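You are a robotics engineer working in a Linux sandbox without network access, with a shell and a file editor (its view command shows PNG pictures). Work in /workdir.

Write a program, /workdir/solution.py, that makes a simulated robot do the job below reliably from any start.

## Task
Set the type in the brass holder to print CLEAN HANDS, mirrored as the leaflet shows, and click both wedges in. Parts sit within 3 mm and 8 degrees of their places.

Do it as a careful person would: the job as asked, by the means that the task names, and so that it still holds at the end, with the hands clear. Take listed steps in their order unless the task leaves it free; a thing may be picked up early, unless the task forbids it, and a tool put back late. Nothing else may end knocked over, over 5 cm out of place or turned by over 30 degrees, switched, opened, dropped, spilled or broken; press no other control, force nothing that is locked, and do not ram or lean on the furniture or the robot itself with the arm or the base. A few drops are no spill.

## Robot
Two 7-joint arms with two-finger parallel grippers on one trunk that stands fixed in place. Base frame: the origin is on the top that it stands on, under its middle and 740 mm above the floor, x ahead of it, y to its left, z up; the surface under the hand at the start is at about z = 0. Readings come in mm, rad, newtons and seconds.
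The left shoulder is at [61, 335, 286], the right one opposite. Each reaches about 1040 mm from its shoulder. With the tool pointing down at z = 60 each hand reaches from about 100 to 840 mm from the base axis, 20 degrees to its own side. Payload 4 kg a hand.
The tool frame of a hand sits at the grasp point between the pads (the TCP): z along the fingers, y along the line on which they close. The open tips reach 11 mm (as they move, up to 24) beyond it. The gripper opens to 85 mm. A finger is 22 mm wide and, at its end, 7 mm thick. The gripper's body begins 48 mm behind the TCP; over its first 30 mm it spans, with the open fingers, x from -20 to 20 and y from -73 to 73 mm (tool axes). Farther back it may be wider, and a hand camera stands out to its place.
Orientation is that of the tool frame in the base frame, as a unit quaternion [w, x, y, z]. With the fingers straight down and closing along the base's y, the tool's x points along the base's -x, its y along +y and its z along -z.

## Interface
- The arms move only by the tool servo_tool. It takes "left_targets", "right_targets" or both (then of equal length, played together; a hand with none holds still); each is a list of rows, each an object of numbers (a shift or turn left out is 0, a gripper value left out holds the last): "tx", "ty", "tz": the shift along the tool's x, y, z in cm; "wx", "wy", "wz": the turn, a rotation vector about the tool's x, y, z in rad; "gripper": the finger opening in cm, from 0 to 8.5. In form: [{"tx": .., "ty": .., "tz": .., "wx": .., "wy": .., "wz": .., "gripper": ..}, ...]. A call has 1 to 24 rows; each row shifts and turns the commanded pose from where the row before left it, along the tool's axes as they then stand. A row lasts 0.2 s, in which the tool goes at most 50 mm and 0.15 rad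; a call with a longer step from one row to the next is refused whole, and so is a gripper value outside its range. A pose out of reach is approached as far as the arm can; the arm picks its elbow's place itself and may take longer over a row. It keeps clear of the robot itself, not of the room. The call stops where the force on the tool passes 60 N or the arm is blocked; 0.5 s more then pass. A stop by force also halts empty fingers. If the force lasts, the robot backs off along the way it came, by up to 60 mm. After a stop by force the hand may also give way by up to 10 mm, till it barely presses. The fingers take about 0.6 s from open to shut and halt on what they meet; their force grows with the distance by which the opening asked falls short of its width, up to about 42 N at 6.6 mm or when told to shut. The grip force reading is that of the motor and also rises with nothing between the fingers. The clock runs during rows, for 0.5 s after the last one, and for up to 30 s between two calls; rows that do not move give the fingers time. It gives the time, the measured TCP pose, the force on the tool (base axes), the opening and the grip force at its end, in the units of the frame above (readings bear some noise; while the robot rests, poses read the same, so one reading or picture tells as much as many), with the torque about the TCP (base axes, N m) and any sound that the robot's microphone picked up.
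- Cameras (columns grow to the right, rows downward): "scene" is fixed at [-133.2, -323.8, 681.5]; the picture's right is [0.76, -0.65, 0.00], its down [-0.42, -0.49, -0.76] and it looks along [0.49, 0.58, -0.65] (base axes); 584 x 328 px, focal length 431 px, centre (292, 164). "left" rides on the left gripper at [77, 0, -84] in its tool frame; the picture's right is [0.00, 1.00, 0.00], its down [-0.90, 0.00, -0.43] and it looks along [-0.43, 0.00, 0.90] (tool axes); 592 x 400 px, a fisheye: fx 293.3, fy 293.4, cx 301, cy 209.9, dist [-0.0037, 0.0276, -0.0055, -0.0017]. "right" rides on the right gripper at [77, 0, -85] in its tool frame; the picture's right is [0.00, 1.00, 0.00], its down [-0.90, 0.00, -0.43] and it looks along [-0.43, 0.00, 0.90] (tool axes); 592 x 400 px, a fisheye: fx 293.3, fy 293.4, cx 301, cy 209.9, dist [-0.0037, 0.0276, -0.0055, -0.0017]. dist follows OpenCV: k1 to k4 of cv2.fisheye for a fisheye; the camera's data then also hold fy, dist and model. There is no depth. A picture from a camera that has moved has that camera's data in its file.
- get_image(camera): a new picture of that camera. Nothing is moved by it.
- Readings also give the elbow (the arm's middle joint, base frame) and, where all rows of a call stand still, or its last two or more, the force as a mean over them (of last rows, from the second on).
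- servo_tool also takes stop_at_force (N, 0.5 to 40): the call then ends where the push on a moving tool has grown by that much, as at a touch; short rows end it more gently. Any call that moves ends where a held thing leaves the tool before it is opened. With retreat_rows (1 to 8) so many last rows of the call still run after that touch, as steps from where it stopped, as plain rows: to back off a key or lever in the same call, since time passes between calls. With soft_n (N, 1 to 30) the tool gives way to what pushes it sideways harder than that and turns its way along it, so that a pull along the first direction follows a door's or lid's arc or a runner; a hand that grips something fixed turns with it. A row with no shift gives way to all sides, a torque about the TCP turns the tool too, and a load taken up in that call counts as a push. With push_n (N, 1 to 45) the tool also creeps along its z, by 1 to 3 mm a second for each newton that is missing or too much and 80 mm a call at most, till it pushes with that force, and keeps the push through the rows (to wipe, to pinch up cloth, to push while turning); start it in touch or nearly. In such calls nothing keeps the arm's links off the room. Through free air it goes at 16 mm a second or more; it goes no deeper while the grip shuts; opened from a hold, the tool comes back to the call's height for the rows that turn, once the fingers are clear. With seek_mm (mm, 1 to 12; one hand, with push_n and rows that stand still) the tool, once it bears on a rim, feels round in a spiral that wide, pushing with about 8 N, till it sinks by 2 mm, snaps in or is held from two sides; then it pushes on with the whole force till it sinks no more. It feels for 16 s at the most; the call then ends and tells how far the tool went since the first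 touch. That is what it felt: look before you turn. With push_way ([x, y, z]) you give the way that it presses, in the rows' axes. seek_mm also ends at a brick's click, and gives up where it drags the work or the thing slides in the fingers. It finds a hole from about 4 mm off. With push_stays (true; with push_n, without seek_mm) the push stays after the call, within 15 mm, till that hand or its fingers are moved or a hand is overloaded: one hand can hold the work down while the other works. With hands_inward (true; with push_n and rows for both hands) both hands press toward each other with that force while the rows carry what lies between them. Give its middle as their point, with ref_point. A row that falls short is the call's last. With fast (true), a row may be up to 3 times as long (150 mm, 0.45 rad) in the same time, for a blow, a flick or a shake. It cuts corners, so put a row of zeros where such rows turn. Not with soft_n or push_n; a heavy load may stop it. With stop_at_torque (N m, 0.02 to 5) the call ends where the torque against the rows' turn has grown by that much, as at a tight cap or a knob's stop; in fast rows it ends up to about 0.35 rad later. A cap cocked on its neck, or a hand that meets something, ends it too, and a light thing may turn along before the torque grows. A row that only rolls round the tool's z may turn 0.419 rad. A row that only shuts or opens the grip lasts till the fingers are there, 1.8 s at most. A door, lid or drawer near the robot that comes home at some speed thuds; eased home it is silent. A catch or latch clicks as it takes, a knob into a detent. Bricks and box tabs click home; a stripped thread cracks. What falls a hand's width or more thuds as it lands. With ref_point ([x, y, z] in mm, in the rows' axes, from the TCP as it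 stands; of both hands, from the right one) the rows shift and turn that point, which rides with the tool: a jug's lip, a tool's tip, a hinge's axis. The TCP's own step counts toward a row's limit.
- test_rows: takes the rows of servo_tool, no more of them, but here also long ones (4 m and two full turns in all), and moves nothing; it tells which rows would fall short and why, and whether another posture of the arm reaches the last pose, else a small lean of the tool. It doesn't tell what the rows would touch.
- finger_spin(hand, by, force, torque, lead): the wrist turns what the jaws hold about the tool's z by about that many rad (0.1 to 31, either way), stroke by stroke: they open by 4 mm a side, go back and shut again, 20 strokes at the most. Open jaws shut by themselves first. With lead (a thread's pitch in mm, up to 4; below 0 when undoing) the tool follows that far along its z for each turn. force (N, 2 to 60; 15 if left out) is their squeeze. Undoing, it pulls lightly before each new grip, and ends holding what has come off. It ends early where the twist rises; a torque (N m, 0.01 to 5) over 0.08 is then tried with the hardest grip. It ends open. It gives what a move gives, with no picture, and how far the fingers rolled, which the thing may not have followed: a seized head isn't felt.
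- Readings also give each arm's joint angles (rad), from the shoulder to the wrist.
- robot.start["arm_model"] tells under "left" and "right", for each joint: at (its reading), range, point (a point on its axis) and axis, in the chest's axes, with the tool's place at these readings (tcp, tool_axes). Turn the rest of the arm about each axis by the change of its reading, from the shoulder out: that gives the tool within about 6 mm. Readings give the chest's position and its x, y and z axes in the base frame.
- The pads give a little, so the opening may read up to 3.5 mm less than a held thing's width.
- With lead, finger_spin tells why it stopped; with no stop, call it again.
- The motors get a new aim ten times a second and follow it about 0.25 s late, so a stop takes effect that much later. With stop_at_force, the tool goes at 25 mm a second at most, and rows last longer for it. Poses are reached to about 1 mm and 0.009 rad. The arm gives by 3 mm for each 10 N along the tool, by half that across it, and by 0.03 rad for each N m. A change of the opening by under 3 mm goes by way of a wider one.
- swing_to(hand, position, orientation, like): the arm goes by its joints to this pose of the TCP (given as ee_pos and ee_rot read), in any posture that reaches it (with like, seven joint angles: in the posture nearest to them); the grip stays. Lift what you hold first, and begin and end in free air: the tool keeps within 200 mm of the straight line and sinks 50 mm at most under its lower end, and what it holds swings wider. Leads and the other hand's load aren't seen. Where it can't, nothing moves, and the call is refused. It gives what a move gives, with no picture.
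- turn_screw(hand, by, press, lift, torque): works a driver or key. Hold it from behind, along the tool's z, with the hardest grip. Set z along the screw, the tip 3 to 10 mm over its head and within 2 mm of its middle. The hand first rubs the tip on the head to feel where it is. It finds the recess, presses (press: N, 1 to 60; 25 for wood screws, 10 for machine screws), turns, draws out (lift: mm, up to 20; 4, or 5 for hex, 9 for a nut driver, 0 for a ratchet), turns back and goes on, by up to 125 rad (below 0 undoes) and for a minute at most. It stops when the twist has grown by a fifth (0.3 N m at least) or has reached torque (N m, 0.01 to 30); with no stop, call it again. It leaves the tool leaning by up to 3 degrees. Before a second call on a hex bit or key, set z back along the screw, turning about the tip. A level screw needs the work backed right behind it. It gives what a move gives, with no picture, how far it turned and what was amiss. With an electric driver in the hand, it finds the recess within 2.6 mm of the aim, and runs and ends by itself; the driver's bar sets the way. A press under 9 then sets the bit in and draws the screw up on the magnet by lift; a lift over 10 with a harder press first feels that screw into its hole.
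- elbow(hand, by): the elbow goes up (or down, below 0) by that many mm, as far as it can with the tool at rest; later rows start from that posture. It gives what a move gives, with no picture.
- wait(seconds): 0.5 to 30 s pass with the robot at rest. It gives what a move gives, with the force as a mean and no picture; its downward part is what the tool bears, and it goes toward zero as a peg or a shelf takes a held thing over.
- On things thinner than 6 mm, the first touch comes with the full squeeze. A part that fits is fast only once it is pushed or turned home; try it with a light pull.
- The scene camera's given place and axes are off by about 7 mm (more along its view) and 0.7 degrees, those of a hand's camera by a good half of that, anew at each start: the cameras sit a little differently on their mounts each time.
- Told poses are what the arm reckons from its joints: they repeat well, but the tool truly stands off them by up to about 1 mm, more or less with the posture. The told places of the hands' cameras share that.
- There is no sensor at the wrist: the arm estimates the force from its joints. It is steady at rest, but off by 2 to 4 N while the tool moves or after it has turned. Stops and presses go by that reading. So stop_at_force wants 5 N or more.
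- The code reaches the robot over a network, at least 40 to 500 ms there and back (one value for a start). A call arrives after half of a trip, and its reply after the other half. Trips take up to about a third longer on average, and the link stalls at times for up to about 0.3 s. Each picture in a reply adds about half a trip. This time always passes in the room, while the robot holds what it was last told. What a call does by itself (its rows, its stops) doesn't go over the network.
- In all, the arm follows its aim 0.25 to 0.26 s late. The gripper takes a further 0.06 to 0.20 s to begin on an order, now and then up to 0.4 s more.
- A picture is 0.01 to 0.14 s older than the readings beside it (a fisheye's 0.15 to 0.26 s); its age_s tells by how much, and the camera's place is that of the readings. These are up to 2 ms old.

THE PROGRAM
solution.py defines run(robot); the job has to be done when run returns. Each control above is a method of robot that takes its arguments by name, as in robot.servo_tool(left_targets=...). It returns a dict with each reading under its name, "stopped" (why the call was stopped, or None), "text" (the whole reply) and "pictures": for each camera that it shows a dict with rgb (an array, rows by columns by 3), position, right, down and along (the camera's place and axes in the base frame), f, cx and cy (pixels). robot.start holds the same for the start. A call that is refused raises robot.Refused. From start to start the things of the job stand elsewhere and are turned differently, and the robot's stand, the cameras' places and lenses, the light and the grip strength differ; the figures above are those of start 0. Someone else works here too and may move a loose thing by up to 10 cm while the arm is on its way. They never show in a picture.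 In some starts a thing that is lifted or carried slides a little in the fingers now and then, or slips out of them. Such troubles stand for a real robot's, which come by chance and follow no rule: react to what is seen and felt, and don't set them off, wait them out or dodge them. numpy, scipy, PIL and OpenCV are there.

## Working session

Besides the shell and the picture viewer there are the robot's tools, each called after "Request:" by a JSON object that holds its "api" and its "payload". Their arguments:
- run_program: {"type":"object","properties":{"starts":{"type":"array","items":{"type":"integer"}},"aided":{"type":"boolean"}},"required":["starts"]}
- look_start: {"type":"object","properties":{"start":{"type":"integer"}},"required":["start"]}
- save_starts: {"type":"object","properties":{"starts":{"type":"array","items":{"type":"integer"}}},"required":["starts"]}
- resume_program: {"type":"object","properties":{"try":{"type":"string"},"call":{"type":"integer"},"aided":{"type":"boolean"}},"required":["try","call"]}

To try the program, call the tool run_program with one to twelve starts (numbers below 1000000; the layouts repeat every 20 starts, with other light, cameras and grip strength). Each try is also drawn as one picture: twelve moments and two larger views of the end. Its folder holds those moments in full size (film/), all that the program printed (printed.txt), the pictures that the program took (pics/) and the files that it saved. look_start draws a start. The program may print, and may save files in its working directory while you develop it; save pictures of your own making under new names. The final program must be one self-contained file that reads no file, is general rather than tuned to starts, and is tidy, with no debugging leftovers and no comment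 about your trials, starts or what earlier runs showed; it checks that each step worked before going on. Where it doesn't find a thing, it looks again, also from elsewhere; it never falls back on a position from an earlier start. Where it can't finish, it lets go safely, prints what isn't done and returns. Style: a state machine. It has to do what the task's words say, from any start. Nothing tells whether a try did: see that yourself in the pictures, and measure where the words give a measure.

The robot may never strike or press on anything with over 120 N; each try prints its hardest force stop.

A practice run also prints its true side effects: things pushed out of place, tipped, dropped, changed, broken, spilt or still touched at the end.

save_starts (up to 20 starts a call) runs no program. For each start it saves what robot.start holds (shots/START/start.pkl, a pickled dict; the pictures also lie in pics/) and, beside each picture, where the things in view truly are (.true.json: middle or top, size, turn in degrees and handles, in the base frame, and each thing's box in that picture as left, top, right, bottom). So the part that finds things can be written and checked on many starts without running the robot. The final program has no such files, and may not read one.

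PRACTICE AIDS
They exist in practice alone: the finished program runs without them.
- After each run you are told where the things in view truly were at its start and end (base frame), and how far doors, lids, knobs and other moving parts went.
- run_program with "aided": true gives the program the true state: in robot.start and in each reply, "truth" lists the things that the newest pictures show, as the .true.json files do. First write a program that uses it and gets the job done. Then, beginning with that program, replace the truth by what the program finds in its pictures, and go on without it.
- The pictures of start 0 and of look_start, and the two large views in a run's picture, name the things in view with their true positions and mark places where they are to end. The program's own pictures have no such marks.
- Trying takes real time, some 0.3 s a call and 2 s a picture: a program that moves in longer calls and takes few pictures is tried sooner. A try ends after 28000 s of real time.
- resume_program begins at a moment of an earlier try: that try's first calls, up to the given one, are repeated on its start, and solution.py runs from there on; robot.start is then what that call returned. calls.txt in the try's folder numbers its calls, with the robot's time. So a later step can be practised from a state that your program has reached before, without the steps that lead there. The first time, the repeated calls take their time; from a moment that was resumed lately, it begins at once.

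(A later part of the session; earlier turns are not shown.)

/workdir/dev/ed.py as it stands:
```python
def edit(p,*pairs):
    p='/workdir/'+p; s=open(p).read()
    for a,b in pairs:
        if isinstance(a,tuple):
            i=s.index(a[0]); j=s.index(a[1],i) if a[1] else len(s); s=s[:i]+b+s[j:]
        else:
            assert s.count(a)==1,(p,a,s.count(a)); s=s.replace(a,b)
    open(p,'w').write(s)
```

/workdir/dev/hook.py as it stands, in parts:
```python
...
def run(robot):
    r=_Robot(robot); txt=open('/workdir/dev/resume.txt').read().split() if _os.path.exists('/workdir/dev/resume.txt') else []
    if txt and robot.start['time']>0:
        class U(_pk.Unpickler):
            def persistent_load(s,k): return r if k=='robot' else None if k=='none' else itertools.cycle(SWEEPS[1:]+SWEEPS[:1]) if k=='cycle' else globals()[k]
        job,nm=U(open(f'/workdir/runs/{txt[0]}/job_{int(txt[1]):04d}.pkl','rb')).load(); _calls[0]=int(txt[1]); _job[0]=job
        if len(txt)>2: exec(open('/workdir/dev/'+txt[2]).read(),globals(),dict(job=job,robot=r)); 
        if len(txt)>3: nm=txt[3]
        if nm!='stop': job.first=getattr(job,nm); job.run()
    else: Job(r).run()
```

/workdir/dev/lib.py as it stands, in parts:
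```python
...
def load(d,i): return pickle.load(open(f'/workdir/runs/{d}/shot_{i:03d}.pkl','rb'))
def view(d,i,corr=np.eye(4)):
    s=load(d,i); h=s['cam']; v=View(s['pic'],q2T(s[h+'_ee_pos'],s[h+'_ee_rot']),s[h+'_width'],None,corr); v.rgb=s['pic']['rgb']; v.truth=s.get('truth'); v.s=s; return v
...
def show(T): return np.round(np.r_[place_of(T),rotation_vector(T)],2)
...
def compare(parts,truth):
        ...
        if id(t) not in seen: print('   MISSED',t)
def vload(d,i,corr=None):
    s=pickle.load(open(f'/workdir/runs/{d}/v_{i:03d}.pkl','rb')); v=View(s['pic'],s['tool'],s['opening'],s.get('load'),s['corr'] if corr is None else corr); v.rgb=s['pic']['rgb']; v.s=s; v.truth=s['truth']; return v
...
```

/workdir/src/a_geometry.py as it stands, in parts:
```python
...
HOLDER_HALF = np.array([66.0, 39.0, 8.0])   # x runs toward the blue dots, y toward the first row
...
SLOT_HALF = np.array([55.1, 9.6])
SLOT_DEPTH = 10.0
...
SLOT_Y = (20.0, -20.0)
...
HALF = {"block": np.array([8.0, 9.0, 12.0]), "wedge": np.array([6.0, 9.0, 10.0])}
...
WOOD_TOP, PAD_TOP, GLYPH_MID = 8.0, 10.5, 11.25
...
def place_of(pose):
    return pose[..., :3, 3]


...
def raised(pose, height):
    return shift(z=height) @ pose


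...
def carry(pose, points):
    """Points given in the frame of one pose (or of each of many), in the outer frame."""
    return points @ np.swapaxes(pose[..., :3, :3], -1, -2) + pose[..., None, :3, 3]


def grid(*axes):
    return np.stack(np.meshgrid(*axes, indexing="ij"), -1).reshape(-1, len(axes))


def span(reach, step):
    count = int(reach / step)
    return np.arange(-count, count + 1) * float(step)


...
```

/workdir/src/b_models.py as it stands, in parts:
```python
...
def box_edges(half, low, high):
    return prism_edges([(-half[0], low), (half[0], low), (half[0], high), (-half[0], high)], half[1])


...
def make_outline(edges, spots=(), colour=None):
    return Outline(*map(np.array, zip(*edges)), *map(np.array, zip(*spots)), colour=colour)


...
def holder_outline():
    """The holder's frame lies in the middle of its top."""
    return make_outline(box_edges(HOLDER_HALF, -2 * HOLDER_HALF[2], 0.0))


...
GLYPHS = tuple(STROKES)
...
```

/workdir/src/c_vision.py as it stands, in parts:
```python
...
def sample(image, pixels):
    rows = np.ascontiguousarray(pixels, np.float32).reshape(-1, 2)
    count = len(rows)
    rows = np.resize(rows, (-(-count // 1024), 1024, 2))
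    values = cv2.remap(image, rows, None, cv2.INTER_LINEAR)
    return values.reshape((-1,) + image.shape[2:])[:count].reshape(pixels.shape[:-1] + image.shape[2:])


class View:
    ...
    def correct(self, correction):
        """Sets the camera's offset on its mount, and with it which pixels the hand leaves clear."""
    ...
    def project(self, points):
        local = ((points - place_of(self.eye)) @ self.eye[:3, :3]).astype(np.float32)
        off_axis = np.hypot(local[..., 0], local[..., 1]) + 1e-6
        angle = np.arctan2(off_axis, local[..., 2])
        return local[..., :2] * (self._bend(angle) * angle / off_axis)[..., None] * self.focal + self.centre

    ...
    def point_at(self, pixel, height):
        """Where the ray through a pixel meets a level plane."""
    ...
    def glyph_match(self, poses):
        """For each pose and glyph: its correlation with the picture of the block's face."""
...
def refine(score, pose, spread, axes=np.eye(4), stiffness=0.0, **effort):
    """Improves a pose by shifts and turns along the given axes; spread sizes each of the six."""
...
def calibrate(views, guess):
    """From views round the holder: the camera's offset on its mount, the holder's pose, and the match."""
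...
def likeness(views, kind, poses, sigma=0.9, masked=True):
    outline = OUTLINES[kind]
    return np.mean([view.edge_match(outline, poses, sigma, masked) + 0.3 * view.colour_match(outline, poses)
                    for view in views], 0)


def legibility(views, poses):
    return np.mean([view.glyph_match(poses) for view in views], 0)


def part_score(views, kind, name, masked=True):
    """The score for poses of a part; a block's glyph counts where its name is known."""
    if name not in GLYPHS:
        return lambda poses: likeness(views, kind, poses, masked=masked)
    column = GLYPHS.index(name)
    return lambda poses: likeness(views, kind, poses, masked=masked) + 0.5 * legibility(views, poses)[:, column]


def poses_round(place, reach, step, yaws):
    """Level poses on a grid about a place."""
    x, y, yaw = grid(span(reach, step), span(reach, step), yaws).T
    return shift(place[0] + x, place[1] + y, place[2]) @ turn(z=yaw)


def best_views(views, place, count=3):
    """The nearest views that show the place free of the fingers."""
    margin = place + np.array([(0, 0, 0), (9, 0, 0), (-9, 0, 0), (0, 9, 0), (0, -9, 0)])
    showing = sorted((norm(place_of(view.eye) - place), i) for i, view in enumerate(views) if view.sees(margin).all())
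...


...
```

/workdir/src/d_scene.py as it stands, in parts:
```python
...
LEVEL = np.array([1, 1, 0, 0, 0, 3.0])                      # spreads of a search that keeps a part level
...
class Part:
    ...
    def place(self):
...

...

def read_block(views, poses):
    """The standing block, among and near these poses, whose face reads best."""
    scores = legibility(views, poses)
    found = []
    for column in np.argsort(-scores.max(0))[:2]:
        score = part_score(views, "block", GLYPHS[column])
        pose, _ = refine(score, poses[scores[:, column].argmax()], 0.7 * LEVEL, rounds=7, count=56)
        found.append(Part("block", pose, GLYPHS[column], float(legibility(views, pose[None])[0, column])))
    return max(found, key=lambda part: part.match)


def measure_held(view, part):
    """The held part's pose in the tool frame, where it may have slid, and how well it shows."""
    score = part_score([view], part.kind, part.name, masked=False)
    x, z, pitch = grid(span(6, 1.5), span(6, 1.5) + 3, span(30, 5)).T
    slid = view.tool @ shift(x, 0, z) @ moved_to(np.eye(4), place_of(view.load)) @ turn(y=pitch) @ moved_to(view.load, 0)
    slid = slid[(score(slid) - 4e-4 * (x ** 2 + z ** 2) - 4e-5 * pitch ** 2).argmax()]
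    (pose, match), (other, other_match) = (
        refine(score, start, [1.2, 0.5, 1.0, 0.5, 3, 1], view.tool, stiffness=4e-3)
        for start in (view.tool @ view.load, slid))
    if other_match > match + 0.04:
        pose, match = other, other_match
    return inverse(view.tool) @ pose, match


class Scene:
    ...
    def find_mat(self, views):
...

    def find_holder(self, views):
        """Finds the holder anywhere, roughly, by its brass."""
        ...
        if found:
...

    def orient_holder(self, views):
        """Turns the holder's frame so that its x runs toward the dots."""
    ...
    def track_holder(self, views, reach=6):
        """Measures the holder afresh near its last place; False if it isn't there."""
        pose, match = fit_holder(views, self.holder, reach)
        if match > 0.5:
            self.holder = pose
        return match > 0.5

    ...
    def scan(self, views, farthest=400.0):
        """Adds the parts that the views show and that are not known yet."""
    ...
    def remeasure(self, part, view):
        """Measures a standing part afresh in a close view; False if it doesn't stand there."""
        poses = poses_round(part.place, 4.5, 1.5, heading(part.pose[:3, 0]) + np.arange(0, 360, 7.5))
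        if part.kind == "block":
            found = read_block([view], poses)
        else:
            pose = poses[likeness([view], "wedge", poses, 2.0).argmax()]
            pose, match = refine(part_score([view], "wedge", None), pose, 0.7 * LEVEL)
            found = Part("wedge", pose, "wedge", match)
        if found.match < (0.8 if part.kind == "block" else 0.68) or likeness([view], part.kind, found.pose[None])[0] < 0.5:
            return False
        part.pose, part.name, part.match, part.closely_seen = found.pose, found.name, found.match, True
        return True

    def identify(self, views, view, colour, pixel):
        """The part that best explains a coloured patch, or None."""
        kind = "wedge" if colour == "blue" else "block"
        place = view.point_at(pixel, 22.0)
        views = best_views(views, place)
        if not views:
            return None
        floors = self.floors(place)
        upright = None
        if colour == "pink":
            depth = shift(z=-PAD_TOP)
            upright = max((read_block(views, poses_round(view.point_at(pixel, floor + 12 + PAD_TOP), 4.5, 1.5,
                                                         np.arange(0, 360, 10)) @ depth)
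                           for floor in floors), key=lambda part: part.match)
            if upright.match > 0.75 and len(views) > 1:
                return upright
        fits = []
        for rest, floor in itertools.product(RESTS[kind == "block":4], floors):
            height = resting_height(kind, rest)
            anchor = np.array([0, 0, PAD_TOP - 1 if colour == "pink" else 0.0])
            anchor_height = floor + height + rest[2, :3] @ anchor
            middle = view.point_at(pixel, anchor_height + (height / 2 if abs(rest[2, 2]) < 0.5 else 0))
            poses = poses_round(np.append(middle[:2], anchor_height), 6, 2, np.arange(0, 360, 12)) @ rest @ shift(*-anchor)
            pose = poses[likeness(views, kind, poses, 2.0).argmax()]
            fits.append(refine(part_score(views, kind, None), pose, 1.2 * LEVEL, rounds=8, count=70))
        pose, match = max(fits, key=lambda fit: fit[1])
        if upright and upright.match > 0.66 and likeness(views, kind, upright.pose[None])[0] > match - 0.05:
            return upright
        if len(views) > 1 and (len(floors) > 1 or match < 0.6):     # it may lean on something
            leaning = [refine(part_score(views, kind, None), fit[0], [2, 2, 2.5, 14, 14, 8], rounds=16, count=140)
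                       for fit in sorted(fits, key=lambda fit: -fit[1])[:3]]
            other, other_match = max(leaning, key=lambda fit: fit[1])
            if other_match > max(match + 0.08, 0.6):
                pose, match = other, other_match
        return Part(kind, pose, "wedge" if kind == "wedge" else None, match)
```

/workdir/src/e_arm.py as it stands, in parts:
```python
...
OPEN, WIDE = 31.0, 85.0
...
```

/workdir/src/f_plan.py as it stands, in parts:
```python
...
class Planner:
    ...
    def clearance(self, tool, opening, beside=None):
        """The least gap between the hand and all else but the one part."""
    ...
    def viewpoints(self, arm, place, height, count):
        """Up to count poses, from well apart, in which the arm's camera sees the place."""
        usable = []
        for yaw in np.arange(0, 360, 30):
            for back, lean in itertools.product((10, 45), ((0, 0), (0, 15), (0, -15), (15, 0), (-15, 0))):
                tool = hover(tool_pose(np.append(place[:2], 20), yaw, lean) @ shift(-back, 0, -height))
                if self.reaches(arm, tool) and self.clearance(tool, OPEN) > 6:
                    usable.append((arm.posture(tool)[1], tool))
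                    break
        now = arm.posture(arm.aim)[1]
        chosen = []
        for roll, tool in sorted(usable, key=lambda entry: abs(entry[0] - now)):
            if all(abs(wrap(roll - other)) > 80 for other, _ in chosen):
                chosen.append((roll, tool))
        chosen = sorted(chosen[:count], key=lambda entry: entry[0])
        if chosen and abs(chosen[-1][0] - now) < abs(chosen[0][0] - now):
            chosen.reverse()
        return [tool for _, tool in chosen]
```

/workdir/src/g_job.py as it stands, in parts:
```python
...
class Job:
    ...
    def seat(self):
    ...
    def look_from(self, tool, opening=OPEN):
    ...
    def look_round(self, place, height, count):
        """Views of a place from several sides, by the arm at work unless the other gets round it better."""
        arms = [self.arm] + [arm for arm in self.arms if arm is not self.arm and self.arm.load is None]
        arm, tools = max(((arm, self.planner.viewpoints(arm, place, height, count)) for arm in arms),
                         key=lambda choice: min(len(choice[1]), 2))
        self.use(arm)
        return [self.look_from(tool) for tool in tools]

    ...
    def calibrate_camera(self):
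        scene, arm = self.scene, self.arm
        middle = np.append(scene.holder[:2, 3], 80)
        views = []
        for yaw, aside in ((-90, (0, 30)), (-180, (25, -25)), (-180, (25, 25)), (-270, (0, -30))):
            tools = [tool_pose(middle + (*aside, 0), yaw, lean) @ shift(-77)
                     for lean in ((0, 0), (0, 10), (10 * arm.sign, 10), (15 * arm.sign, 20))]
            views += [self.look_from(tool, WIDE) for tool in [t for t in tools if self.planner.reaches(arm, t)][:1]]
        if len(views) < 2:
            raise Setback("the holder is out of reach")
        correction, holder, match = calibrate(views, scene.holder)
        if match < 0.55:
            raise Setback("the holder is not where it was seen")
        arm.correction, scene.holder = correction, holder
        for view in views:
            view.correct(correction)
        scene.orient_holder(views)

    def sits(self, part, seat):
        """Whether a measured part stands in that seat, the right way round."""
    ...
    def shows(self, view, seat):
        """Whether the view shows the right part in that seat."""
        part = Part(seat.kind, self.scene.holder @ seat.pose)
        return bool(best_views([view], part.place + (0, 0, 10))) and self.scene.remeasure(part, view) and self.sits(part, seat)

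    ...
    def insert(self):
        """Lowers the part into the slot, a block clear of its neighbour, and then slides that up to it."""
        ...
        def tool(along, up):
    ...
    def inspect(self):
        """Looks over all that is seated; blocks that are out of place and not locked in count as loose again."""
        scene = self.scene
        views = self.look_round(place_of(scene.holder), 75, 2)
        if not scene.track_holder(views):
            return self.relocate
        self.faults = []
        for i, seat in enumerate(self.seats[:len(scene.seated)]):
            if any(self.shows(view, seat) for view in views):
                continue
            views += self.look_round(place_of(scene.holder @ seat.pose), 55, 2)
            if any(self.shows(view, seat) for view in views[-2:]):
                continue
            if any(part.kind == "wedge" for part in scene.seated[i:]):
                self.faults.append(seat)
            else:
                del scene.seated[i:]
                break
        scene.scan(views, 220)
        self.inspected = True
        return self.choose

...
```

```bash
cd /workdir; cat > /tmp/e.py <<'EOF'
import sys; sys.path.insert(0,'/workdir/dev')
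from ed import edit
edit('src/b_models.py',
("    return make_outline(box_edges(HOLDER_HALF, -2 * HOLDER_HALF[2], 0.0))",
'''    rims = [(points + (0, y, 0), np.array([(0.0, 0.0, 1.0)] * 2))
            for points, faces in box_edges(SLOT_HALF, -SLOT_DEPTH, 0.0) if faces[:, 2].max() > 0.5 for y in SLOT_Y]
    return make_outline(box_edges(HOLDER_HALF, -2 * HOLDER_HALF[2], 0.0) + rims)'''))
edit('src/d_scene.py',
(("def read_block(","def measure_held"),'''def read_block(view, poses):
    """The standing block, among and near these poses, whose face reads best."""
    scores = view.glyph_match(poses)
    found = []
    for column in np.argsort(-scores.max(0))[:3]:
        score = part_score([view], "block", GLYPHS[column])
        pose, _ = refine(score, poses[scores[:, column].argmax()], 0.7 * LEVEL, rounds=7, count=56)
        found.append(Part("block", pose, GLYPHS[column], float(view.glyph_match(pose[None])[0, column])))
    return max(found, key=lambda part: part.match)


'''),
("read_block([view], poses)","read_block(view, poses)"),
("        if match > 0.5:\n            self.holder = pose\n        return match > 0.5","        if match > 0.48:\n            self.holder = pose\n        return match > 0.48"),
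(("        upright = None\n","        fits = []"),'''        upright, fit = None, 0.0
        if colour == "pink":
            readings = []
            for floor in floors:
                faces = poses_round(view.point_at(pixel, floor + 12 + PAD_TOP), 4.5, 1.5, np.arange(0, 360, 10))
                part = read_block(view, raised(faces, -PAD_TOP))
                part.pose, fit = refine(part_score(views, kind, part.name), part.pose, 0.5 * LEVEL, rounds=6, count=56)
                readings.append((part, likeness(views, kind, part.pose[None])[0]))
            upright, fit = max(readings, key=lambda reading: reading[0].match + reading[1])
            if upright.match > 0.85 and fit > 0.68 and len(views) > 1:
                return upright
'''),
("part.pose, fit = refine(part_score(views, kind, part.name)","part.pose, _ = refine(part_score(views, kind, part.name)"),
("if upright and upright.match > 0.66 and likeness(views, kind, upright.pose[None])[0] > match - 0.05:","if upright and upright.match > 0.75 and fit > match - 0.05:"),
("refine(part_score(views, kind, None), fit[0], [2, 2, 2.5, 14, 14, 8], rounds=16, count=140)\n                       for fit in sorted(fits, key=lambda fit: -fit[1])[:3]]",
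 "refine(part_score(views, kind, None), start, [2, 2, 2.5, 14, 14, 8], rounds=16, count=140)\n                       for start, _ in sorted(fits, key=lambda entry: -entry[1])[:3]]"),
("max(leaning, key=lambda fit: fit[1])","max(leaning, key=lambda entry: entry[1])"),
("max(fits, key=lambda fit: fit[1])","max(fits, key=lambda entry: entry[1])"),
)
edit('src/c_vision.py',
("def legibility(views, poses):\n    return np.mean([view.glyph_match(poses) for view in views], 0)\n\n\n",""),
(("    if name not in GLYPHS:","def poses_round"),'''    def score(poses):
        glyph = name in GLYPHS and np.mean([view.glyph_match(poses)[:, GLYPHS.index(name)] for view in views], 0)
        return likeness(views, kind, poses, masked=masked) + 0.5 * glyph

    return score


'''))
edit('src/f_plan.py',
("itertools.product((10, 45), (","itertools.product((10, 45) if height < 70 else (55, 10), ("),
("self.clearance(tool, OPEN) > 6:\n                    usable","self.clearance(tool, WIDE if height > 70 else OPEN) > 6:\n                    usable"))
edit('src/g_job.py',
("        return [self.look_from(tool) for tool in tools]","        return [self.look_from(tool, WIDE if height > 70 else OPEN) for tool in tools]"),
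("        if match < 0.55:","        if match < 0.5:"),
("        return bool(best_views([view], part.place + (0, 0, 10))) and self.scene.remeasure(part, view) and self.sits(part, seat)",
'''        if not best_views([view], part.place + (0, 0, 10)):
            return False
        if seat.kind == "wedge":
            top = carry(part.pose, grid(span(3, 1), span(6, 1), [HALF["wedge"][2]]))
            return sample(view.colours["blue"], view.project(top)).mean() > 0.7
        return self.scene.remeasure(part, view) and self.sits(part, seat)'''),
("self.look_round(place_of(scene.holder), 75, 2)","self.look_round(place_of(scene.holder), 80, 2)"),
)
edit('dev/lib.py',("def vload(","def legibility(views,poses): return np.mean([v.glyph_match(poses) for v in views],0)\ndef vload("))
EOF
python3 /tmp/e.py; ./build.sh; cd dev; cat > t13.py <<'EOF'
from lib import *
def survey(d,verbose=False):
    S=[pickle.load(open(g,'rb')) for g in sorted(glob.glob(f'/workdir/runs/{d}/v_*.pkl'))]
    n=sum(s['tag']=='survey' for s in S)
    V=[vload(d,i,np.eye(4)) for i in range(n)]; sw=[v for v in V if v.tool[2,3]>120]
    sc=Scene(); sc.find_mat(sw); sc.find_holder(sw)
    for cam in ('right','left'):
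        W=[v for v in V if v.s['cam']==cam and v.tool[2,3]<120]; c,H,q=calibrate(W,sc.holder); print(cam,show(c),show(H),round(q,2)); sc.holder=H
        for v in V:
            if v.s['cam']==cam: v.correct(c)
        sc.orient_holder(W)
    sc.find_mat(sw); t=time.time(); sc.scan(sw); print(d,time.time()-t,[(round(m,2),p.round()) for m,p in sc.hints])
    if V[0].truth: compare(sc.loose,[t for t in {t['name']+str(t['centre']):t for v in sw for t in v.truth}.values() if 'mat' not in t['name'] and 'holder' not in t['name']])
    else: print([(p.name,p.place.round().tolist(),round(p.match,2)) for p in sc.loose])
for d in sys.argv[1:]: survey(d)
EOF
python3 t13.py 010_start0 010_start1; python3 t7.py | grep -v "^       "
```

```text
1641 solution.py
right [-3.63  2.47 -5.55 -0.07  0.28  0.06] [302.9  134.42  22.     0.     0.    90.04] 0.64
left [-2.63  3.4  -3.7   0.13  0.09 -0.2 ] [304.1  135.14  22.     0.     0.   -89.62] 0.67
010_start0 7.235109567642212 [(0.47, array([169.,   6.,   9.])), (0.47, array([169.,   6.,   9.]))]
       A A [416.  58.  18.] [0.1 0.8 0. ] 1.2 0 0.93
       N N [419. -84.  18.] [-0.3  0.7  0. ] -0.1 0 0.87
       Y Y [398.   4.  18.] [0.1 0.5 0. ] 1.1 0 0.93
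       E E [411. 378.  18.] [-0.3  2.1  0. ] 0.5 0 0.89
       S S [234. 190.  18.] [-0.2  0.8  0. ] -0.6 0 0.94
       wedge wedge [254. -83.  16.] [-0.9  0.2  0. ] -0.0 0 0.83
       wedge wedge [459. 199.  16.] [0.2 2.1 0. ] -2.9 0 0.87
       L L [368. 158.  18.] [-0.2  1.1  0. ] -1.5 0 0.91
       H H [172.  50.  12.] [-0.6  0.1  0. ] -0.4 0 0.91
       D D [170. 183.  12.] [-0.2  0.5  0. ] -1.6 0 0.91
       A A [392. 266.  18.] [0.4 1.2 0. ] -0.6 0 0.9
       N N [231. 100.  18.] [-0.6  0.1  0. ] -0.5 0 0.91
       heart heart [500.  -4.  18.] [1.  0.9 0. ] -0.7 0 0.92
       C C [227. 399.  18.] [-1.1  0.2  0. ] -0.3 0 0.92
       T T [342. 265.  18.] [0.5 0.9 0. ] -1.3 0 0.91
   MISSED {'name': 'heart type block', 'centre': [170.0, 6.0, 9.0], 'size': [16.0, 18.0, 24.0], 'yaw': 101.0, 'tilt': 90, 'foot_top_z': [0.0, 18.0]}
right [2.61 3.7  1.8  0.07 0.27 0.19] [304.4   34.22  22.     0.     0.    89.76] 0.63
left [ 4.46  0.61  6.34 -0.09 -0.03 -0.01] [304.66  33.19  22.     0.     0.   -89.76] 0.65
010_start1 5.400566816329956 []
       S S [365.  42.  18.] [ 0.3 -0.5  0. ] -0.9 0 0.9
       Y Y [398. -96.  18.] [-0.2 -0.1  0. ] -0.5 0 0.92
       A A [439. 218.  18.] [1.7 0.4 0. ] 0.6 0 0.89
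       E E [259. 158.  18.] [ 1.2 -0.6  0. ] -1.2 0 0.95
       N N [295. 166.  18.] [ 1.2 -0.4  0. ] 0.5 0 0.92
       N N [225.  -3.  18.] [-0.1 -0.4  0. ] -1.9 0 0.9
       L L [416. 265.  18.] [ 1.8 -0.1  0. ] -0.7 0 0.92
       T T [342. 164.  18.] [1.3 0.  0. ] 0.5 0 0.92
       wedge wedge [218. 182.  16.] [ 1.  -0.5  0. ] 0.8 0 0.85
       wedge wedge [479. 134.  16.] [ 1.9 -0.4  0. ] -3.6 0 0.87
       C C [212. 249.  18.] [ 1.  -0.7 -0. ] 0.8 0 0.92
       heart heart [474.  34.  18.] [ 1.2 -0.7  0. ] 0.7 0 0.94
       H H [ 431. -205.   18.] [-0.1  0.1  0. ] -0.8 0 0.93
       A A [423. -64.  18.] [-0.  -0.7  0. ] -2.1 0 0.92
       D D [500.  88.  18.] [ 2.2 -0.2 -0. ] -2.2 0 0.84
       heart heart [252. 233.  18.] [ 0.8 -0.7  0. ] -0.5 0 0.94
True [361.5 137.5   6.    0.    0.   90. ] [397.5 166.5] True [306. 136.  22.   0.   0.  90.] 0.6689057350158691
[-2.71  3.32 -3.58  0.09  0.08  0.07] [304.12 134.96  22.     0.     0.    90.17] 0.6673207582531163 4.328808546066284
[-3.45  3.33 -5.41  0.2   0.18  0.17] [302.62 134.29  22.     0.     0.    89.85] 0.6315655257647586 4.456746339797974
[302.62 134.29  22.    -0.    -0.   -90.15]
scan 3.574082374572754
True [306. -17.   6.   0.   0.  90.] [398.99993896 170.99996948] True [252. -17.  22.   0.   0.  90.] 0.5262081623077393
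[ 1.58 -1.02  2.55  0.    0.08  0.25] [252.68 -16.13  22.     0.     0.    89.71] 0.628417227939121 4.27015495300293
[ 1.96 -2.3  -1.6   0.11 -0.09 -0.09] [253.62 -17.15  22.     0.     0.    90.15] 0.6523501866004222 4.388238906860352
[253.62 -17.15  22.     0.     0.   -89.85]
scan 5.447699785232544
True [307.5  32.5   6.    0.    0.   90. ] [394.49993896 169.49996948] True [252.  34.  22.   0.   0.  90.] 0.5971808433532715
[  3.86   2.08 -13.11  -0.01   0.36   0.15] [253.78  33.62  22.     0.     0.    90.08] 0.6643951182776624 4.278335809707642
[-1.45  1.58 -4.46  0.11  0.01  0.23] [253.43  32.54  22.     0.     0.    89.84] 0.6354781472295371 4.621737718582153
[253.43  32.54  22.    -0.    -0.   -90.16]
scan 6.596715450286865
```

Request:
{"api": "run_program", "payload": {"starts": [10,13,14,4], "aided": true}}

```text
start 10: the program ran to its end; ended at 716 s after 589 calls; force stops 0; side effects: none; picture: runs/011_start10/film.png
truly, at the start (base frame, mm): heart type block middle [388.0, 46.0, 18.0], turned 104.0 degrees; letter n type block middle [454.0, -35.0, 18.0], turned 2.0 degrees; letter a type block middle [368.0, 232.0, 18.0], turned 38.0 degrees; letter e type block middle [413.0, 123.0, 18.0], turned -20.0 degrees; letter l type block middle [377.0, -81.0, 18.0], turned 111.0 degrees; letter c type block middle [247.0, 246.0, 18.0], turned 121.0 degrees; letter s type block middle [122.0, 70.0, 8.0], turned 179.0 degrees; letter d type block middle [424.0, 202.0, 18.0], turned 100.0 degrees; letter n type block middle [123.0, -212.0, 8.0], turned -103.0 degrees; letter a type block middle [195.0, -218.0, 18.0], turned 31.0 degrees; letter h type block middle [423.0, -177.0, 18.0], turned 138.0 degrees; heart type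 block middle [174.0, -78.0, 18.0], turned -88.0 degrees; locking wedge middle [209.0, 206.0, 16.0], turned 46.0 degrees; locking wedge middle [337.0, 296.0, 16.0], turned 174.0 degrees; stamp leaflet middle [595.0, -13.0, 133.0], turned -92.0 degrees; letter y type block middle [348.0, -146.0, 18.0], turned -87.0 degrees
truly, at the end (base frame, mm): heart type block middle [234.0, -50.0, 24.0], turned -90.0 degrees; letter n type block middle [274.0, 15.0, 24.0], turned 90.0 degrees; letter a type block middle [274.0, -1.0, 24.0], turned -90.0 degrees; letter e type block middle [274.0, -17.0, 24.0], turned -90.0 degrees; letter l type block middle [274.0, -33.0, 24.0], turned -90.0 degrees; letter c type block middle [274.0, -49.0, 24.0], turned -90.0 degrees; letter s type block middle [234.0, 31.0, 24.0], turned -90.0 degrees; letter d type block middle [234.0, 15.0, 24.0], turned -90.0 degrees; letter n type block middle [234.0, -1.0, 24.0], turned 90.0 degrees; letter a type block middle [234.0, -17.0, 24.0], turned -90.0 degrees; letter h type block middle [234.0, -33.0, 24.0], turned 90.0 degrees; heart type block middle [274.0, 31.0, 24.0], turned -90.0 degrees; locking wedge middle [274.0, -64.0, 22.0], turned 90.0 degrees; locking wedge middle [234.0, -64.0, 22.0], turned 90.0 degrees; letter y type block middle [348.0, -146.0, 18.0], turned -87.0 degrees; letter t type block middle [291.0, 114.0, 18.0], turned -90.0 degrees
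.4 295.3  58.4] e [-0.3 -0.7 -0.1] [ 0.5  0.1 -0.1] F [2. 3. 2.] w 31.7
    mv l 684.6 [342.4 295.3  42.4] e [-0.3  0.1 -0.1] [-0.  -0.2 -0.1] F [-1. -2. -1.] w 31.7
    mv l 688.3 [342.2 295.4  85.4] e [-0.  -0.3  0.4] [ 0.1 -0.1 -0.1] F [-1.  0. -2.] w 17.9
STATE bring call 566 t 688 13 ('wedge', [336.0, 296.0, 16.0])
    mv l 692.0 [250.8  -9.   85.4] e [-0.3 -0.6 -0.2] [0.1 0.3 0. ] F [-1. -1. -2.] w 17.9 j [ 28  40 -48 114  41  45 -20] [  36. -200.] el [298 212 612]
    mv l 693.4 [232.5 -69.8  85.4] e [0.1 0.7 0.2] [-0.2 -0.2  0.1] F [0. 1. 0.] w 17.9
    pic 85 left bring
    held d [0.17 0.5  0.22] [0.1 0.7 0.2] match 0.82 holder [253.1 -15.4  23.   -0.   -0.  -90.2]
      truth wedge [233.0, -63.0, 59.0] 90.0 0 est-true [-0.8 -0.1 -0. ]
STATE insert call 571 t 693 13 ('wedge', [336.0, 296.0, 16.0])
    mv l 694.9 [233.4 -69.7  78.5] e [-0.2  0.2 -0.1] [ 0.1 -0.3 -0.1] F [ 0. -1. -1.] w 17.9
    mv l 696.3 [233.4 -69.7  62.5] e [ 0.2 -0.2 -0.3] [-0.2  0.1 -0.1] F [-0.  2. -2.] w 17.9
    mv l 698.6 [233.4 -69.7  51.5] e [0.4 0.3 0.1] [-0.2  0.1 -0.1] F [-0.  0.  2.] w 17.9
STATE lock call 574 t 699 13 ('wedge', [336.0, 296.0, 16.0])
    !! left 700.3 heard: snap
    mv l 700.3 [233.4 -69.7  47.5] e [ 0.2 -0.7  0.7] [ 0.5 -0.1 -0.1] F [-1.  0.  3.] w 17.9
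    mv l 702.8 [233.5 -70.1  71.1] e [ 0.5  0.4 -0.4] [ 0.2 -0.  -0.1] F [-2. -0.  1.] w 25.9
STATE choose call 577 t 703 14 ('wedge', [336.0, 296.0, 16.0])
STATE inspect call 577 t 703 14 ('wedge', [336.0, 296.0, 16.0])
    mv l 704.5 [253.1  39.6 100. ] e [-0.1  0.7 -0.3] [-0.  -0.2  0. ] F [-2. -1.  0.] w 85.1 j [ 18  36 -54 120  42  45  -9] [  34. -213.] el [293 261 629]
    pic 86 left inspect
    mv l 707.7 [210.8  -2.6  99.9] e [ 0.2 -1.  -0.1] [-0.1  0.1  0.1] F [0. 1. 3.] w 85.1 j [ 41  30 -34 118  27  39 -71] [  36. -135.] el [224 198 650]
    mv l 709.3 [198.1 -15.4 100. ] e [0.3 0.3 0. ] [-0.2  0.1  0.2] F [-0.  1. -0.] w 85.1 j [ 47  29 -28 117  21  38 -89] [  36. -112.] el [202 184 654]
    pic 87 left inspect
STATE choose call 585 t 709 14 ('wedge', [336.0, 296.0, 16.0])
STATE finish call 585 t 709 14 ('wedge', [336.0, 296.0, 16.0])
    mv l 714.4 [338.1 304.2 223.1] e [ 0.6 -2.1  1.3] [ 0.3  0.  -0.2] F [-0.  0.  1.] w 85.1 j [  1   3  -5 121   1  57 -76] [  57. -104.] el [ 78 335 706]
    mv l 716.0 [380. 400. 260.] e [-0.2  1.  -0.7] [0.  0.2 0.2] F [-1. -2.  2.] w 85.1 j [ -9   6   4 109   0  65 -77] [  65. -102.] el [103 342 704]
The type is set and both wedges have clicked in.

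start 13: the program ran to its end; ended at 672 s after 489 calls; force stops 0; side effects: none; picture: runs/011_start13/film.png
truly, at the start (base frame, mm): heart type block middle [414.0, 124.0, 18.0], turned 160.0 degrees; letter n type block middle [258.0, -141.0, 18.0], turned -62.0 degrees; letter a type block middle [203.0, 242.0, 18.0], turned -25.0 degrees; letter e type block middle [217.0, 187.0, 18.0], turned 31.0 degrees; letter l type block middle [401.0, 202.0, 18.0], turned 64.0 degrees; letter c type block middle [456.0, 114.0, 18.0], turned 13.0 degrees; letter s type block middle [427.0, -104.0, 18.0], turned -118.0 degrees; letter d type block middle [236.0, 391.0, 18.0], turned -35.0 degrees; letter n type block middle [487.0, 153.0, 18.0], turned -145.0 degrees; letter a type block middle [216.0, 122.0, 18.0], turned 51.0 degrees; letter h type block middle [220.0, -25.0, 18.0], turned -109.0 degrees; heart type block middle [277.0, 429.0, 18.0], turned -109.0 degrees; locking wedge middle [444.0, 197.0, 16.0], turned 16.0 degrees; locking wedge middle [457.0, 7.0, 16.0], turned 95.0 degrees; letter y type block middle [398.0, 4.0, 18.0], turned -87.0 degrees; brass type holder middle [304.0, 134.0, 14.0], turned -90.0 degrees
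truly, at the end (base frame, mm): heart type block middle [324.0, 181.0, 24.0], turned -90.0 degrees; letter n type block middle [284.0, 149.0, 24.0], turned -90.0 degrees; letter a type block middle [284.0, 133.0, 24.0], turned -90.0 degrees; letter e type block middle [324.0, 133.0, 24.0], turned -90.0 degrees; letter l type block middle [324.0, 117.0, 24.0], turned -90.0 degrees; letter c type block middle [324.0, 101.0, 24.0], turned -90.0 degrees; letter s type block middle [284.0, 181.0, 24.0], turned -90.0 degrees; letter d type block middle [284.0, 165.0, 24.0], turned -90.0 degrees; letter n type block middle [324.0, 165.0, 24.0], turned -90.0 degrees; letter a type block middle [324.0, 149.0, 24.0], turned -90.0 degrees; letter h type block middle [284.0, 117.0, 24.0], turned -90.0 degrees; heart type block middle [284.0, 101.0, 24.0], turned -90.0 degrees; locking wedge middle [324.0, 86.0, 22.0], turned -90.0 degrees; locking wedge middle [284.0, 86.0, 22.0], turned 90.0 degrees; letter t type block middle [341.0, 264.0, 18.0], turned -90.0 degrees; green work mat middle [359.0, 134.0, 3.0], turned -90.0 degrees

STATE grasp call 464 t 635 13 ('wedge', [456.0, 7.0, 16.0])
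    mv l 636.9 [456.8   0.3  58.4] e [-0.3 -0.4 -0.6] [ 0.1  0.2 -0.1] F [ 1.  0. -1.] w 30.7
    mv l 638.5 [456.8   0.3  42.4] e [-0.  -0.1  0.2] [-0.   0.2 -0.1] F [-1.  1.  0.] w 30.7
    mv l 642.2 [456.8   0.3  85.5] e [0.1 0.  0.9] [-0.   0.1  0.4] F [ 1. -0. -0.] w 17.9
STATE bring call 468 t 642 13 ('wedge', [456.0, 7.0, 16.0])
    mv l 644.6 [282.6  80.3  85.5] e [-0.9 -0.  -0.7] [-0.1 -0.2 -0.2] F [ 1. -1.  1.] w 17.9 j [  72   27   32  126  -26   33 -111] [ 29. -41.] el [125 147 659]
    pic 69 left bring
    held d [-0.35 -0.44 -0.09] [-0.1 -2.4  0.2] match 0.85 holder [303.4 133.5  22.3  -0.   -0.  -90.2]
      truth wedge [282.0, 87.0, 59.0] 90.0 0 est-true [-0.6 -0.4 -0.6]
STATE insert call 471 t 645 13 ('wedge', [456.0, 7.0, 16.0])
    mv l 646.5 [283.6  78.1  77.5] e [ 0.8 -0.3  0.4] [-0.1 -0.1  0.2] F [1. 0. 2.] w 17.9
    mv l 648.3 [283.6  78.1  61.5] e [ 0.1 -0.3  0.1] [-0.1 -0.1  0.2] F [ 0. -1.  0.] w 17.9
    mv l 650.8 [283.6  78.1  50.5] e [ 0.1 -0.1  0. ] [ 0.2 -0.1  0.2] F [-0.  0. -1.] w 17.9
STATE lock call 474 t 651 13 ('wedge', [456.0, 7.0, 16.0])
    !! left 652.6 heard: snap
    mv l 652.6 [283.6  78.1  46.5] e [ 0.4 -0.7  1.7] [ 0.  -0.1  0.2] F [-1. -1.  4.] w 17.9
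    mv l 655.8 [283.8  77.8  71.4] e [-0.   0.7 -0.8] [-0.2  0.   0.1] F [-2.  1. -2.] w 25.9
STATE choose call 477 t 656 14 ('wedge', [456.0, 7.0, 16.0])
STATE inspect call 477 t 656 14 ('wedge', [456.0, 7.0, 16.0])
    mv l 658.5 [350.6  85.9  90.2] e [-0.1  0.2 -0.5] [ 0.3  0.2 -0.4] F [-2. -2. -1.] w 85.1 j [  57   39   36  106  -32   61 -124] [ 53. -34.] el [210 108 610]
    pic 70 left inspect
    mv l 662.2 [293.8 112.4  95.4] e [-0.4  0.2 -0.4] [-0.5  0.2  0.1] F [-0.  1. -1.] w 85.1 j [ 54  25  20 123 -20  40 -74] [ 38. -93.] el [172 186 665]
    mv l 665.1 [248.4 133.5 100. ] e [ 0.  -0.8  0. ] [ 0.5 -0.1  0. ] F [ 0. -0. -0.] w 85.1 j [ 53  17   8 135  -5  28 -41] [  28. -132.] el [140 232 687]
    pic 71 left inspect
STATE choose call 485 t 665 14 ('wedge', [456.0, 7.0, 16.0])
STATE finish call 485 t 665 14 ('wedge', [456.0, 7.0, 16.0])
    mv l 669.9 [349.6 338.3 223.1] e [ 0.1  1.  -1. ] [-0.   0.1 -0. ] F [-2.  0. -1.] w 85.1 j [ 30   4  34 121  -2  57 -67] [  56. -110.] el [ 89 321 706]
    mv l 671.8 [380. 400. 260.] e [0.  0.3 0.2] [-0.1 -0.2  0.2] F [-1. -0. -1.] w 85.1 j [ 23   6  40 111  -4  65 -72] [  64. -102.] el [107 317 704]
The type is set and both wedges have clicked in.

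start 14: the program ran to its end; ended at 672 s after 556 calls; force stops 0; side effects: none; picture: runs/011_start14/film.png
truly, at the start (base frame, mm): heart type block middle [379.0, -92.0, 18.0], turned -179.0 degrees; letter n type block middle [320.0, 224.0, 18.0], turned -34.0 degrees; letter a type block middle [390.0, 33.0, 18.0], turned -103.0 degrees; letter e type block middle [148.0, 28.0, 18.0], turned -63.0 degrees; letter l type block middle [144.0, -73.0, 18.0], turned 80.0 degrees; letter c type block middle [424.0, -37.0, 18.0], turned 167.0 degrees; letter s type block middle [124.0, -205.0, 9.0], turned -59.0 degrees; letter d type block middle [338.0, 113.0, 18.0], turned 130.0 degrees; letter n type block middle [323.0, -29.0, 18.0], turned -10.0 degrees; letter a type block middle [218.0, -218.0, 18.0], turned 21.0 degrees; letter h type block middle [435.0, 152.0, 18.0], turned -149.0 degrees; heart type block middle [411.0, 96.0, 18.0], turned 95.0 degrees; locking wedge middle [342.0, 275.0, 16.0], turned 53.0 degrees; locking wedge middle [182.0, 133.0, 16.0], turned -5.0 degrees; stamp leaflet middle [589.0, 34.0, 133.0], turned -90.0 degrees; letter t type block middle [291.0, 164.0, 18.0], turned -90.0 degrees
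truly, at the end (base frame, mm): heart type block middle [234.0, 1.0, 24.0], turned -90.0 degrees; letter n type block middle [234.0, 49.0, 24.0], turned -90.0 degrees; letter a type block middle [274.0, 49.0, 24.0], turned -90.0 degrees; letter e type block middle [274.0, 33.0, 24.0], turned -90.0 degrees; letter l type block middle [274.0, 17.0, 24.0], turned -90.0 degrees; letter c type block middle [274.0, 1.0, 24.0], turned -90.0 degrees; letter s type block middle [234.0, 81.0, 24.0], turned -90.0 degrees; letter d type block middle [234.0, 65.0, 24.0], turned -90.0 degrees; letter n type block middle [274.0, 65.0, 24.0], turned -90.0 degrees; letter a type block middle [234.0, 33.0, 24.0], turned -90.0 degrees; letter h type block middle [234.0, 17.0, 24.0], turned 90.0 degrees; heart type block middle [274.0, 81.0, 24.0], turned -90.0 degrees; locking wedge middle [234.0, -14.0, 22.0], turned 90.0 degrees; locking wedge middle [274.0, -14.0, 22.0], turned -90.0 degrees; letter t type block middle [291.0, 164.0, 18.0], turned -90.0 degrees; letter y type block middle [348.0, -96.0, 18.0], turned -87.0 degrees
0] 53.0 0 est-true [-0.8 -0.2  0. ]
STATE grasp call 531 t 641 13 ('wedge', [341.0, 275.0, 16.0])
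    mv l 642.2 [337.3 269.7  58.4] e [-0.2 -0.7 -0.5] [-0.2 -0.2  0. ] F [ 3. -1. -2.] w 31.2
    mv l 643.7 [337.3 269.7  42.4] e [ 0.1 -0.1  0.2] [-0.2 -0.2  0. ] F [-1. -1.  1.] w 31.2
    mv l 647.4 [337.4 269.7  85.5] e [ 0.1 -0.3  0.5] [-0.1 -0.1  0.1] F [ 0.  1. -1.] w 18.1
STATE bring call 535 t 647 13 ('wedge', [341.0, 275.0, 16.0])
    mv l 650.0 [233.5 -20.4  85.5] e [-0.6  0.4 -0.5] [ 0.2  0.1 -0.3] F [-2. -0.  0.] w 18.1 j [  61   30   -3  115    3   36 -156] [ 36. -27.] el [166 149 650]
    pic 81 left bring
    held d [-0.08 -0.42  0.25] [-0.   2.4 -0.3] match 0.86 holder [253.5  34.6  22.4  -0.   -0.  -90.1]
      truth wedge [233.0, -13.0, 59.0] 90.0 1 est-true [-0.5 -0.5 -0.7]
STATE insert call 538 t 650 13 ('wedge', [341.0, 275.0, 16.0])
    mv l 651.5 [233.8 -18.7  78.4] e [ 0.2 -0.5 -0.3] [-0.2  0.2  0.2] F [-2. -1.  0.] w 18.1
    mv l 653.0 [233.8 -18.7  62.4] e [ 0.3 -0.1 -0.8] [-0.1  0.2  0.2] F [ 2. -0.  1.] w 18.1
    mv l 655.2 [233.8 -18.7  51.4] e [ 0.2 -0.5  0.4] [ 0.1 -0.   0.2] F [-1. -3.  0.] w 18.1
STATE lock call 541 t 655 13 ('wedge', [341.0, 275.0, 16.0])
    !! left 656.9 heard: snap
    mv l 656.9 [233.8 -18.7  47.4] e [-0.1 -1.2  1.2] [-0.3 -0.1 -0.3] F [-1. -4.  2.] w 18.1
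    mv l 659.8 [233.7 -19.3  71.4] e [-0.   1.7 -0.1] [ 0.  -0.  -0.1] F [-3.  0. -1.] w 26.0
STATE choose call 544 t 660 14 ('wedge', [341.0, 275.0, 16.0])
STATE inspect call 544 t 660 14 ('wedge', [341.0, 275.0, 16.0])
    mv l 661.5 [253.5 -20.4 100. ] e [-0.2  0.7  0.3] [ 0.2 -0.   0.1] F [-1. -0.  1.] w 85.1
    pic 82 left inspect
    mv l 664.7 [211.1  22.  100. ] e [-0.3  0.9 -0.2] [ 0.2 -0.1  0.1] F [ 0.  2. -0.] w 85.1 j [  47   26  -22  122   17   35 -102] [ 34. -95.] el [187 202 666]
    mv l 666.3 [198.5  34.6 100. ] e [ 0.5 -0.5 -0.1] [-0.2 -0.  -0.1] F [ 0.  2. -1.] w 85.1 j [ 43  25 -28 125  21  34 -86] [  32. -116.] el [193 214 668]
    pic 83 left inspect
STATE choose call 552 t 666 14 ('wedge', [341.0, 275.0, 16.0])
STATE finish call 552 t 666 14 ('wedge', [341.0, 275.0, 16.0])
    mv l 670.7 [338.2 315.6 223.1] e [-0.9 -0.6  1.3] [-0.  -0.1  0.3] F [-1.  2.  0.] w 85.1 j [ -2   2  -5 121   0  57 -75] [  57. -105.] el [ 75 336 706]
    mv l 672.3 [380. 400. 260.] e [ 0.3  0.  -0.9] [-0.1  0.1 -0.2] F [-2. -1. -0.] w 85.1 j [-10   6   3 109  -1  65 -77] [  65. -103.] el [103 343 704]
The type is set and both wedges have clicked in.

start 4: the program ran to its end; ended at 639 s after 496 calls; force stops 0; side effects: none; picture: runs/011_start4/film.png
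truly, at the start (base frame, mm): heart type block middle [163.0, -151.0, 18.0], turned 21.0 degrees; letter n type block middle [338.0, 276.0, 18.0], turned -66.0 degrees; letter a type block middle [246.0, 291.0, 18.0], turned 53.0 degrees; letter e type block middle [153.0, 18.0, 18.0], turned 20.0 degrees; letter l type block middle [269.0, -49.0, 18.0], turned -71.0 degrees; letter c type block middle [252.0, 203.0, 18.0], turned 180.0 degrees; letter s type block middle [213.0, 197.0, 18.0], turned 139.0 degrees; letter d type block middle [192.0, 275.0, 18.0], turned -54.0 degrees; letter n type block middle [443.0, 166.0, 18.0], turned 180.0 degrees; letter a type block middle [177.0, 69.0, 18.0], turned -79.0 degrees; letter h type block middle [422.0, 105.0, 18.0], turned -128.0 degrees; heart type block middle [117.0, 111.0, 8.0], turned 68.0 degrees; locking wedge middle [325.0, 409.0, 16.0], turned -14.0 degrees; locking wedge middle [326.0, 29.0, 16.0], turned -61.0 degrees; letter y type block middle [348.0, -46.0, 18.0], turned -87.0 degrees; green work mat middle [309.0, 84.0, 3.0], turned -90.0 degrees
truly, at the end (base frame, mm): heart type block middle [274.0, 131.0, 24.0], turned -90.0 degrees; letter n type block middle [234.0, 99.0, 24.0], turned -90.0 degrees; letter a type block middle [234.0, 83.0, 24.0], turned -90.0 degrees; letter e type block middle [274.0, 83.0, 24.0], turned -90.0 degrees; letter l type block middle [274.0, 67.0, 24.0], turned -90.0 degrees; letter c type block middle [274.0, 51.0, 24.0], turned -90.0 degrees; letter s type block middle [234.0, 131.0, 24.0], turned 90.0 degrees; letter d type block middle [234.0, 115.0, 24.0], turned -90.0 degrees; letter n type block middle [274.0, 115.0, 24.0], turned -90.0 degrees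; letter a type block middle [274.0, 99.0, 24.0], turned -90.0 degrees; letter h type block middle [234.0, 67.0, 24.0], turned -90.0 degrees; heart type block middle [234.0, 51.0, 24.0], turned -90.0 degrees; locking wedge middle [234.0, 36.0, 22.0], turned -90.0 degrees; locking wedge middle [274.0, 36.0, 22.0], turned -90.0 degrees; letter t type block middle [291.0, 214.0, 18.0], turned -90.0 degrees; green work mat middle [309.0, 84.0, 3.0], turned -90.0 degrees
-0.5  0.3] [ 0.   0.  -0.1] F [1. 2. 0.] w 30.8
    mv l 604.9 [333.1 406.9  42.4] e [ 0.4 -0.1 -0. ] [ 0.   0.  -0.2] F [-1.  2.  2.] w 30.8
    mv l 608.8 [333.3 406.8  85.3] e [-0.4 -0.6  0.7] [-0.  -0.1 -0.1] F [ 0. -0. -1.] w 17.9
STATE bring call 473 t 609 13 ('wedge', [327.0, 408.0, 16.0])
    mv l 611.9 [243.1  65.1  85.3] e [ 0.6 -0.5 -1.1] [0.1 0.3 0.1] F [ 2. -2. -1.] w 17.9 j [  57   24    2  127   -2   29 -147] [ 29. -31.] el [160 189 669]
    mv l 613.3 [234.1  31.   85.3] e [ 0.2  0.8 -0.3] [ 0.1 -0.2  0.1] F [ 2. -2.  0.] w 17.9
    pic 72 left bring
    held d [0.11 0.49 0.55] [ 0.  -0.6  0. ] match 0.83 holder [255.1  82.9  22.3  -0.   -0.  -90. ]
      truth wedge [234.0, 41.0, 59.0] -90.0 0 est-true [ 0.9 -2.4 -0.8]
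STATE insert call 478 t 613 13 ('wedge', [327.0, 408.0, 16.0])
    mv l 615.0 [234.6  27.9  78.1] e [-0.1  0.5 -0.2] [ 0.3 -0.  -0.3] F [ 1. -1.  0.] w 17.9
    mv l 616.5 [234.6  27.9  62.1] e [ 0.5 -0.2  0.1] [-0.1  0.2  0.4] F [ 0. -2. -2.] w 17.9
    mv l 618.9 [234.6  27.9  51.1] e [-0.2 -0.1  0.2] [-0.1  0.  -0.1] F [-1. -1.  2.] w 17.9
STATE lock call 481 t 619 13 ('wedge', [327.0, 408.0, 16.0])
    !! left 620.6 heard: snap
    mv l 620.6 [234.6  27.9  47.1] e [-0.4 -0.9  1.2] [-0.3  0.  -0. ] F [-2. -1.  2.] w 17.9
    mv l 623.2 [234.4  27.4  71. ] e [ 0.7  0.9 -0.3] [ 0.1 -0.4 -0.1] F [ 0.  1. -0.] w 25.6
STATE choose call 484 t 623 14 ('wedge', [327.0, 408.0, 16.0])
STATE inspect call 484 t 623 14 ('wedge', [327.0, 408.0, 16.0])
    mv l 625.9 [302.4  35.2  90.2] e [-0.1  0.4 -0.4] [0.1 0.2 0.1] F [1. 2. 2.] w 85.2 j [  43   35    2  106  -14   52 -152] [ 51. -27.] el [238 170 632]
    pic 73 left inspect
    mv l 629.3 [248.5  60.5  95.2] e [-0.2 -0.5 -0.2] [ 0.  -0.5 -0.1] F [ 0. -1. -0.] w 85.2 j [  41   26  -12  121    0   37 -111] [ 38. -78.] el [203 214 664]
    mv l 632.3 [200.1  82.9 100. ] e [0.2 0.4 0.8] [0.2 0.1 0.2] F [-0. -2.  0.] w 85.2 j [ 39  21 -26 132  18  31 -79] [  29. -119.] el [178 242 680]
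    pic 74 left inspect
STATE choose call 492 t 632 14 ('wedge', [327.0, 408.0, 16.0])
STATE finish call 492 t 632 14 ('wedge', [327.0, 408.0, 16.0])
    mv l 637.0 [338.5 326.9 223.3] e [ 1.1  0.4 -1.2] [-0.2  0.2  0.1] F [-0.  0.  2.] w 85.2 j [ -2   3  -2 121   0  56 -73] [  56. -107.] el [ 79 336 706]
    mv l 638.8 [380. 400. 260.] e [ 0.4  0.3 -0.5] [-0.2 -0.1 -0.3] F [-0. -0.  1.] w 85.2 j [ -9   6   5 110  -1  64 -76] [  65. -103.] el [102 342 704]
The type is set and both wedges have clicked in.
```

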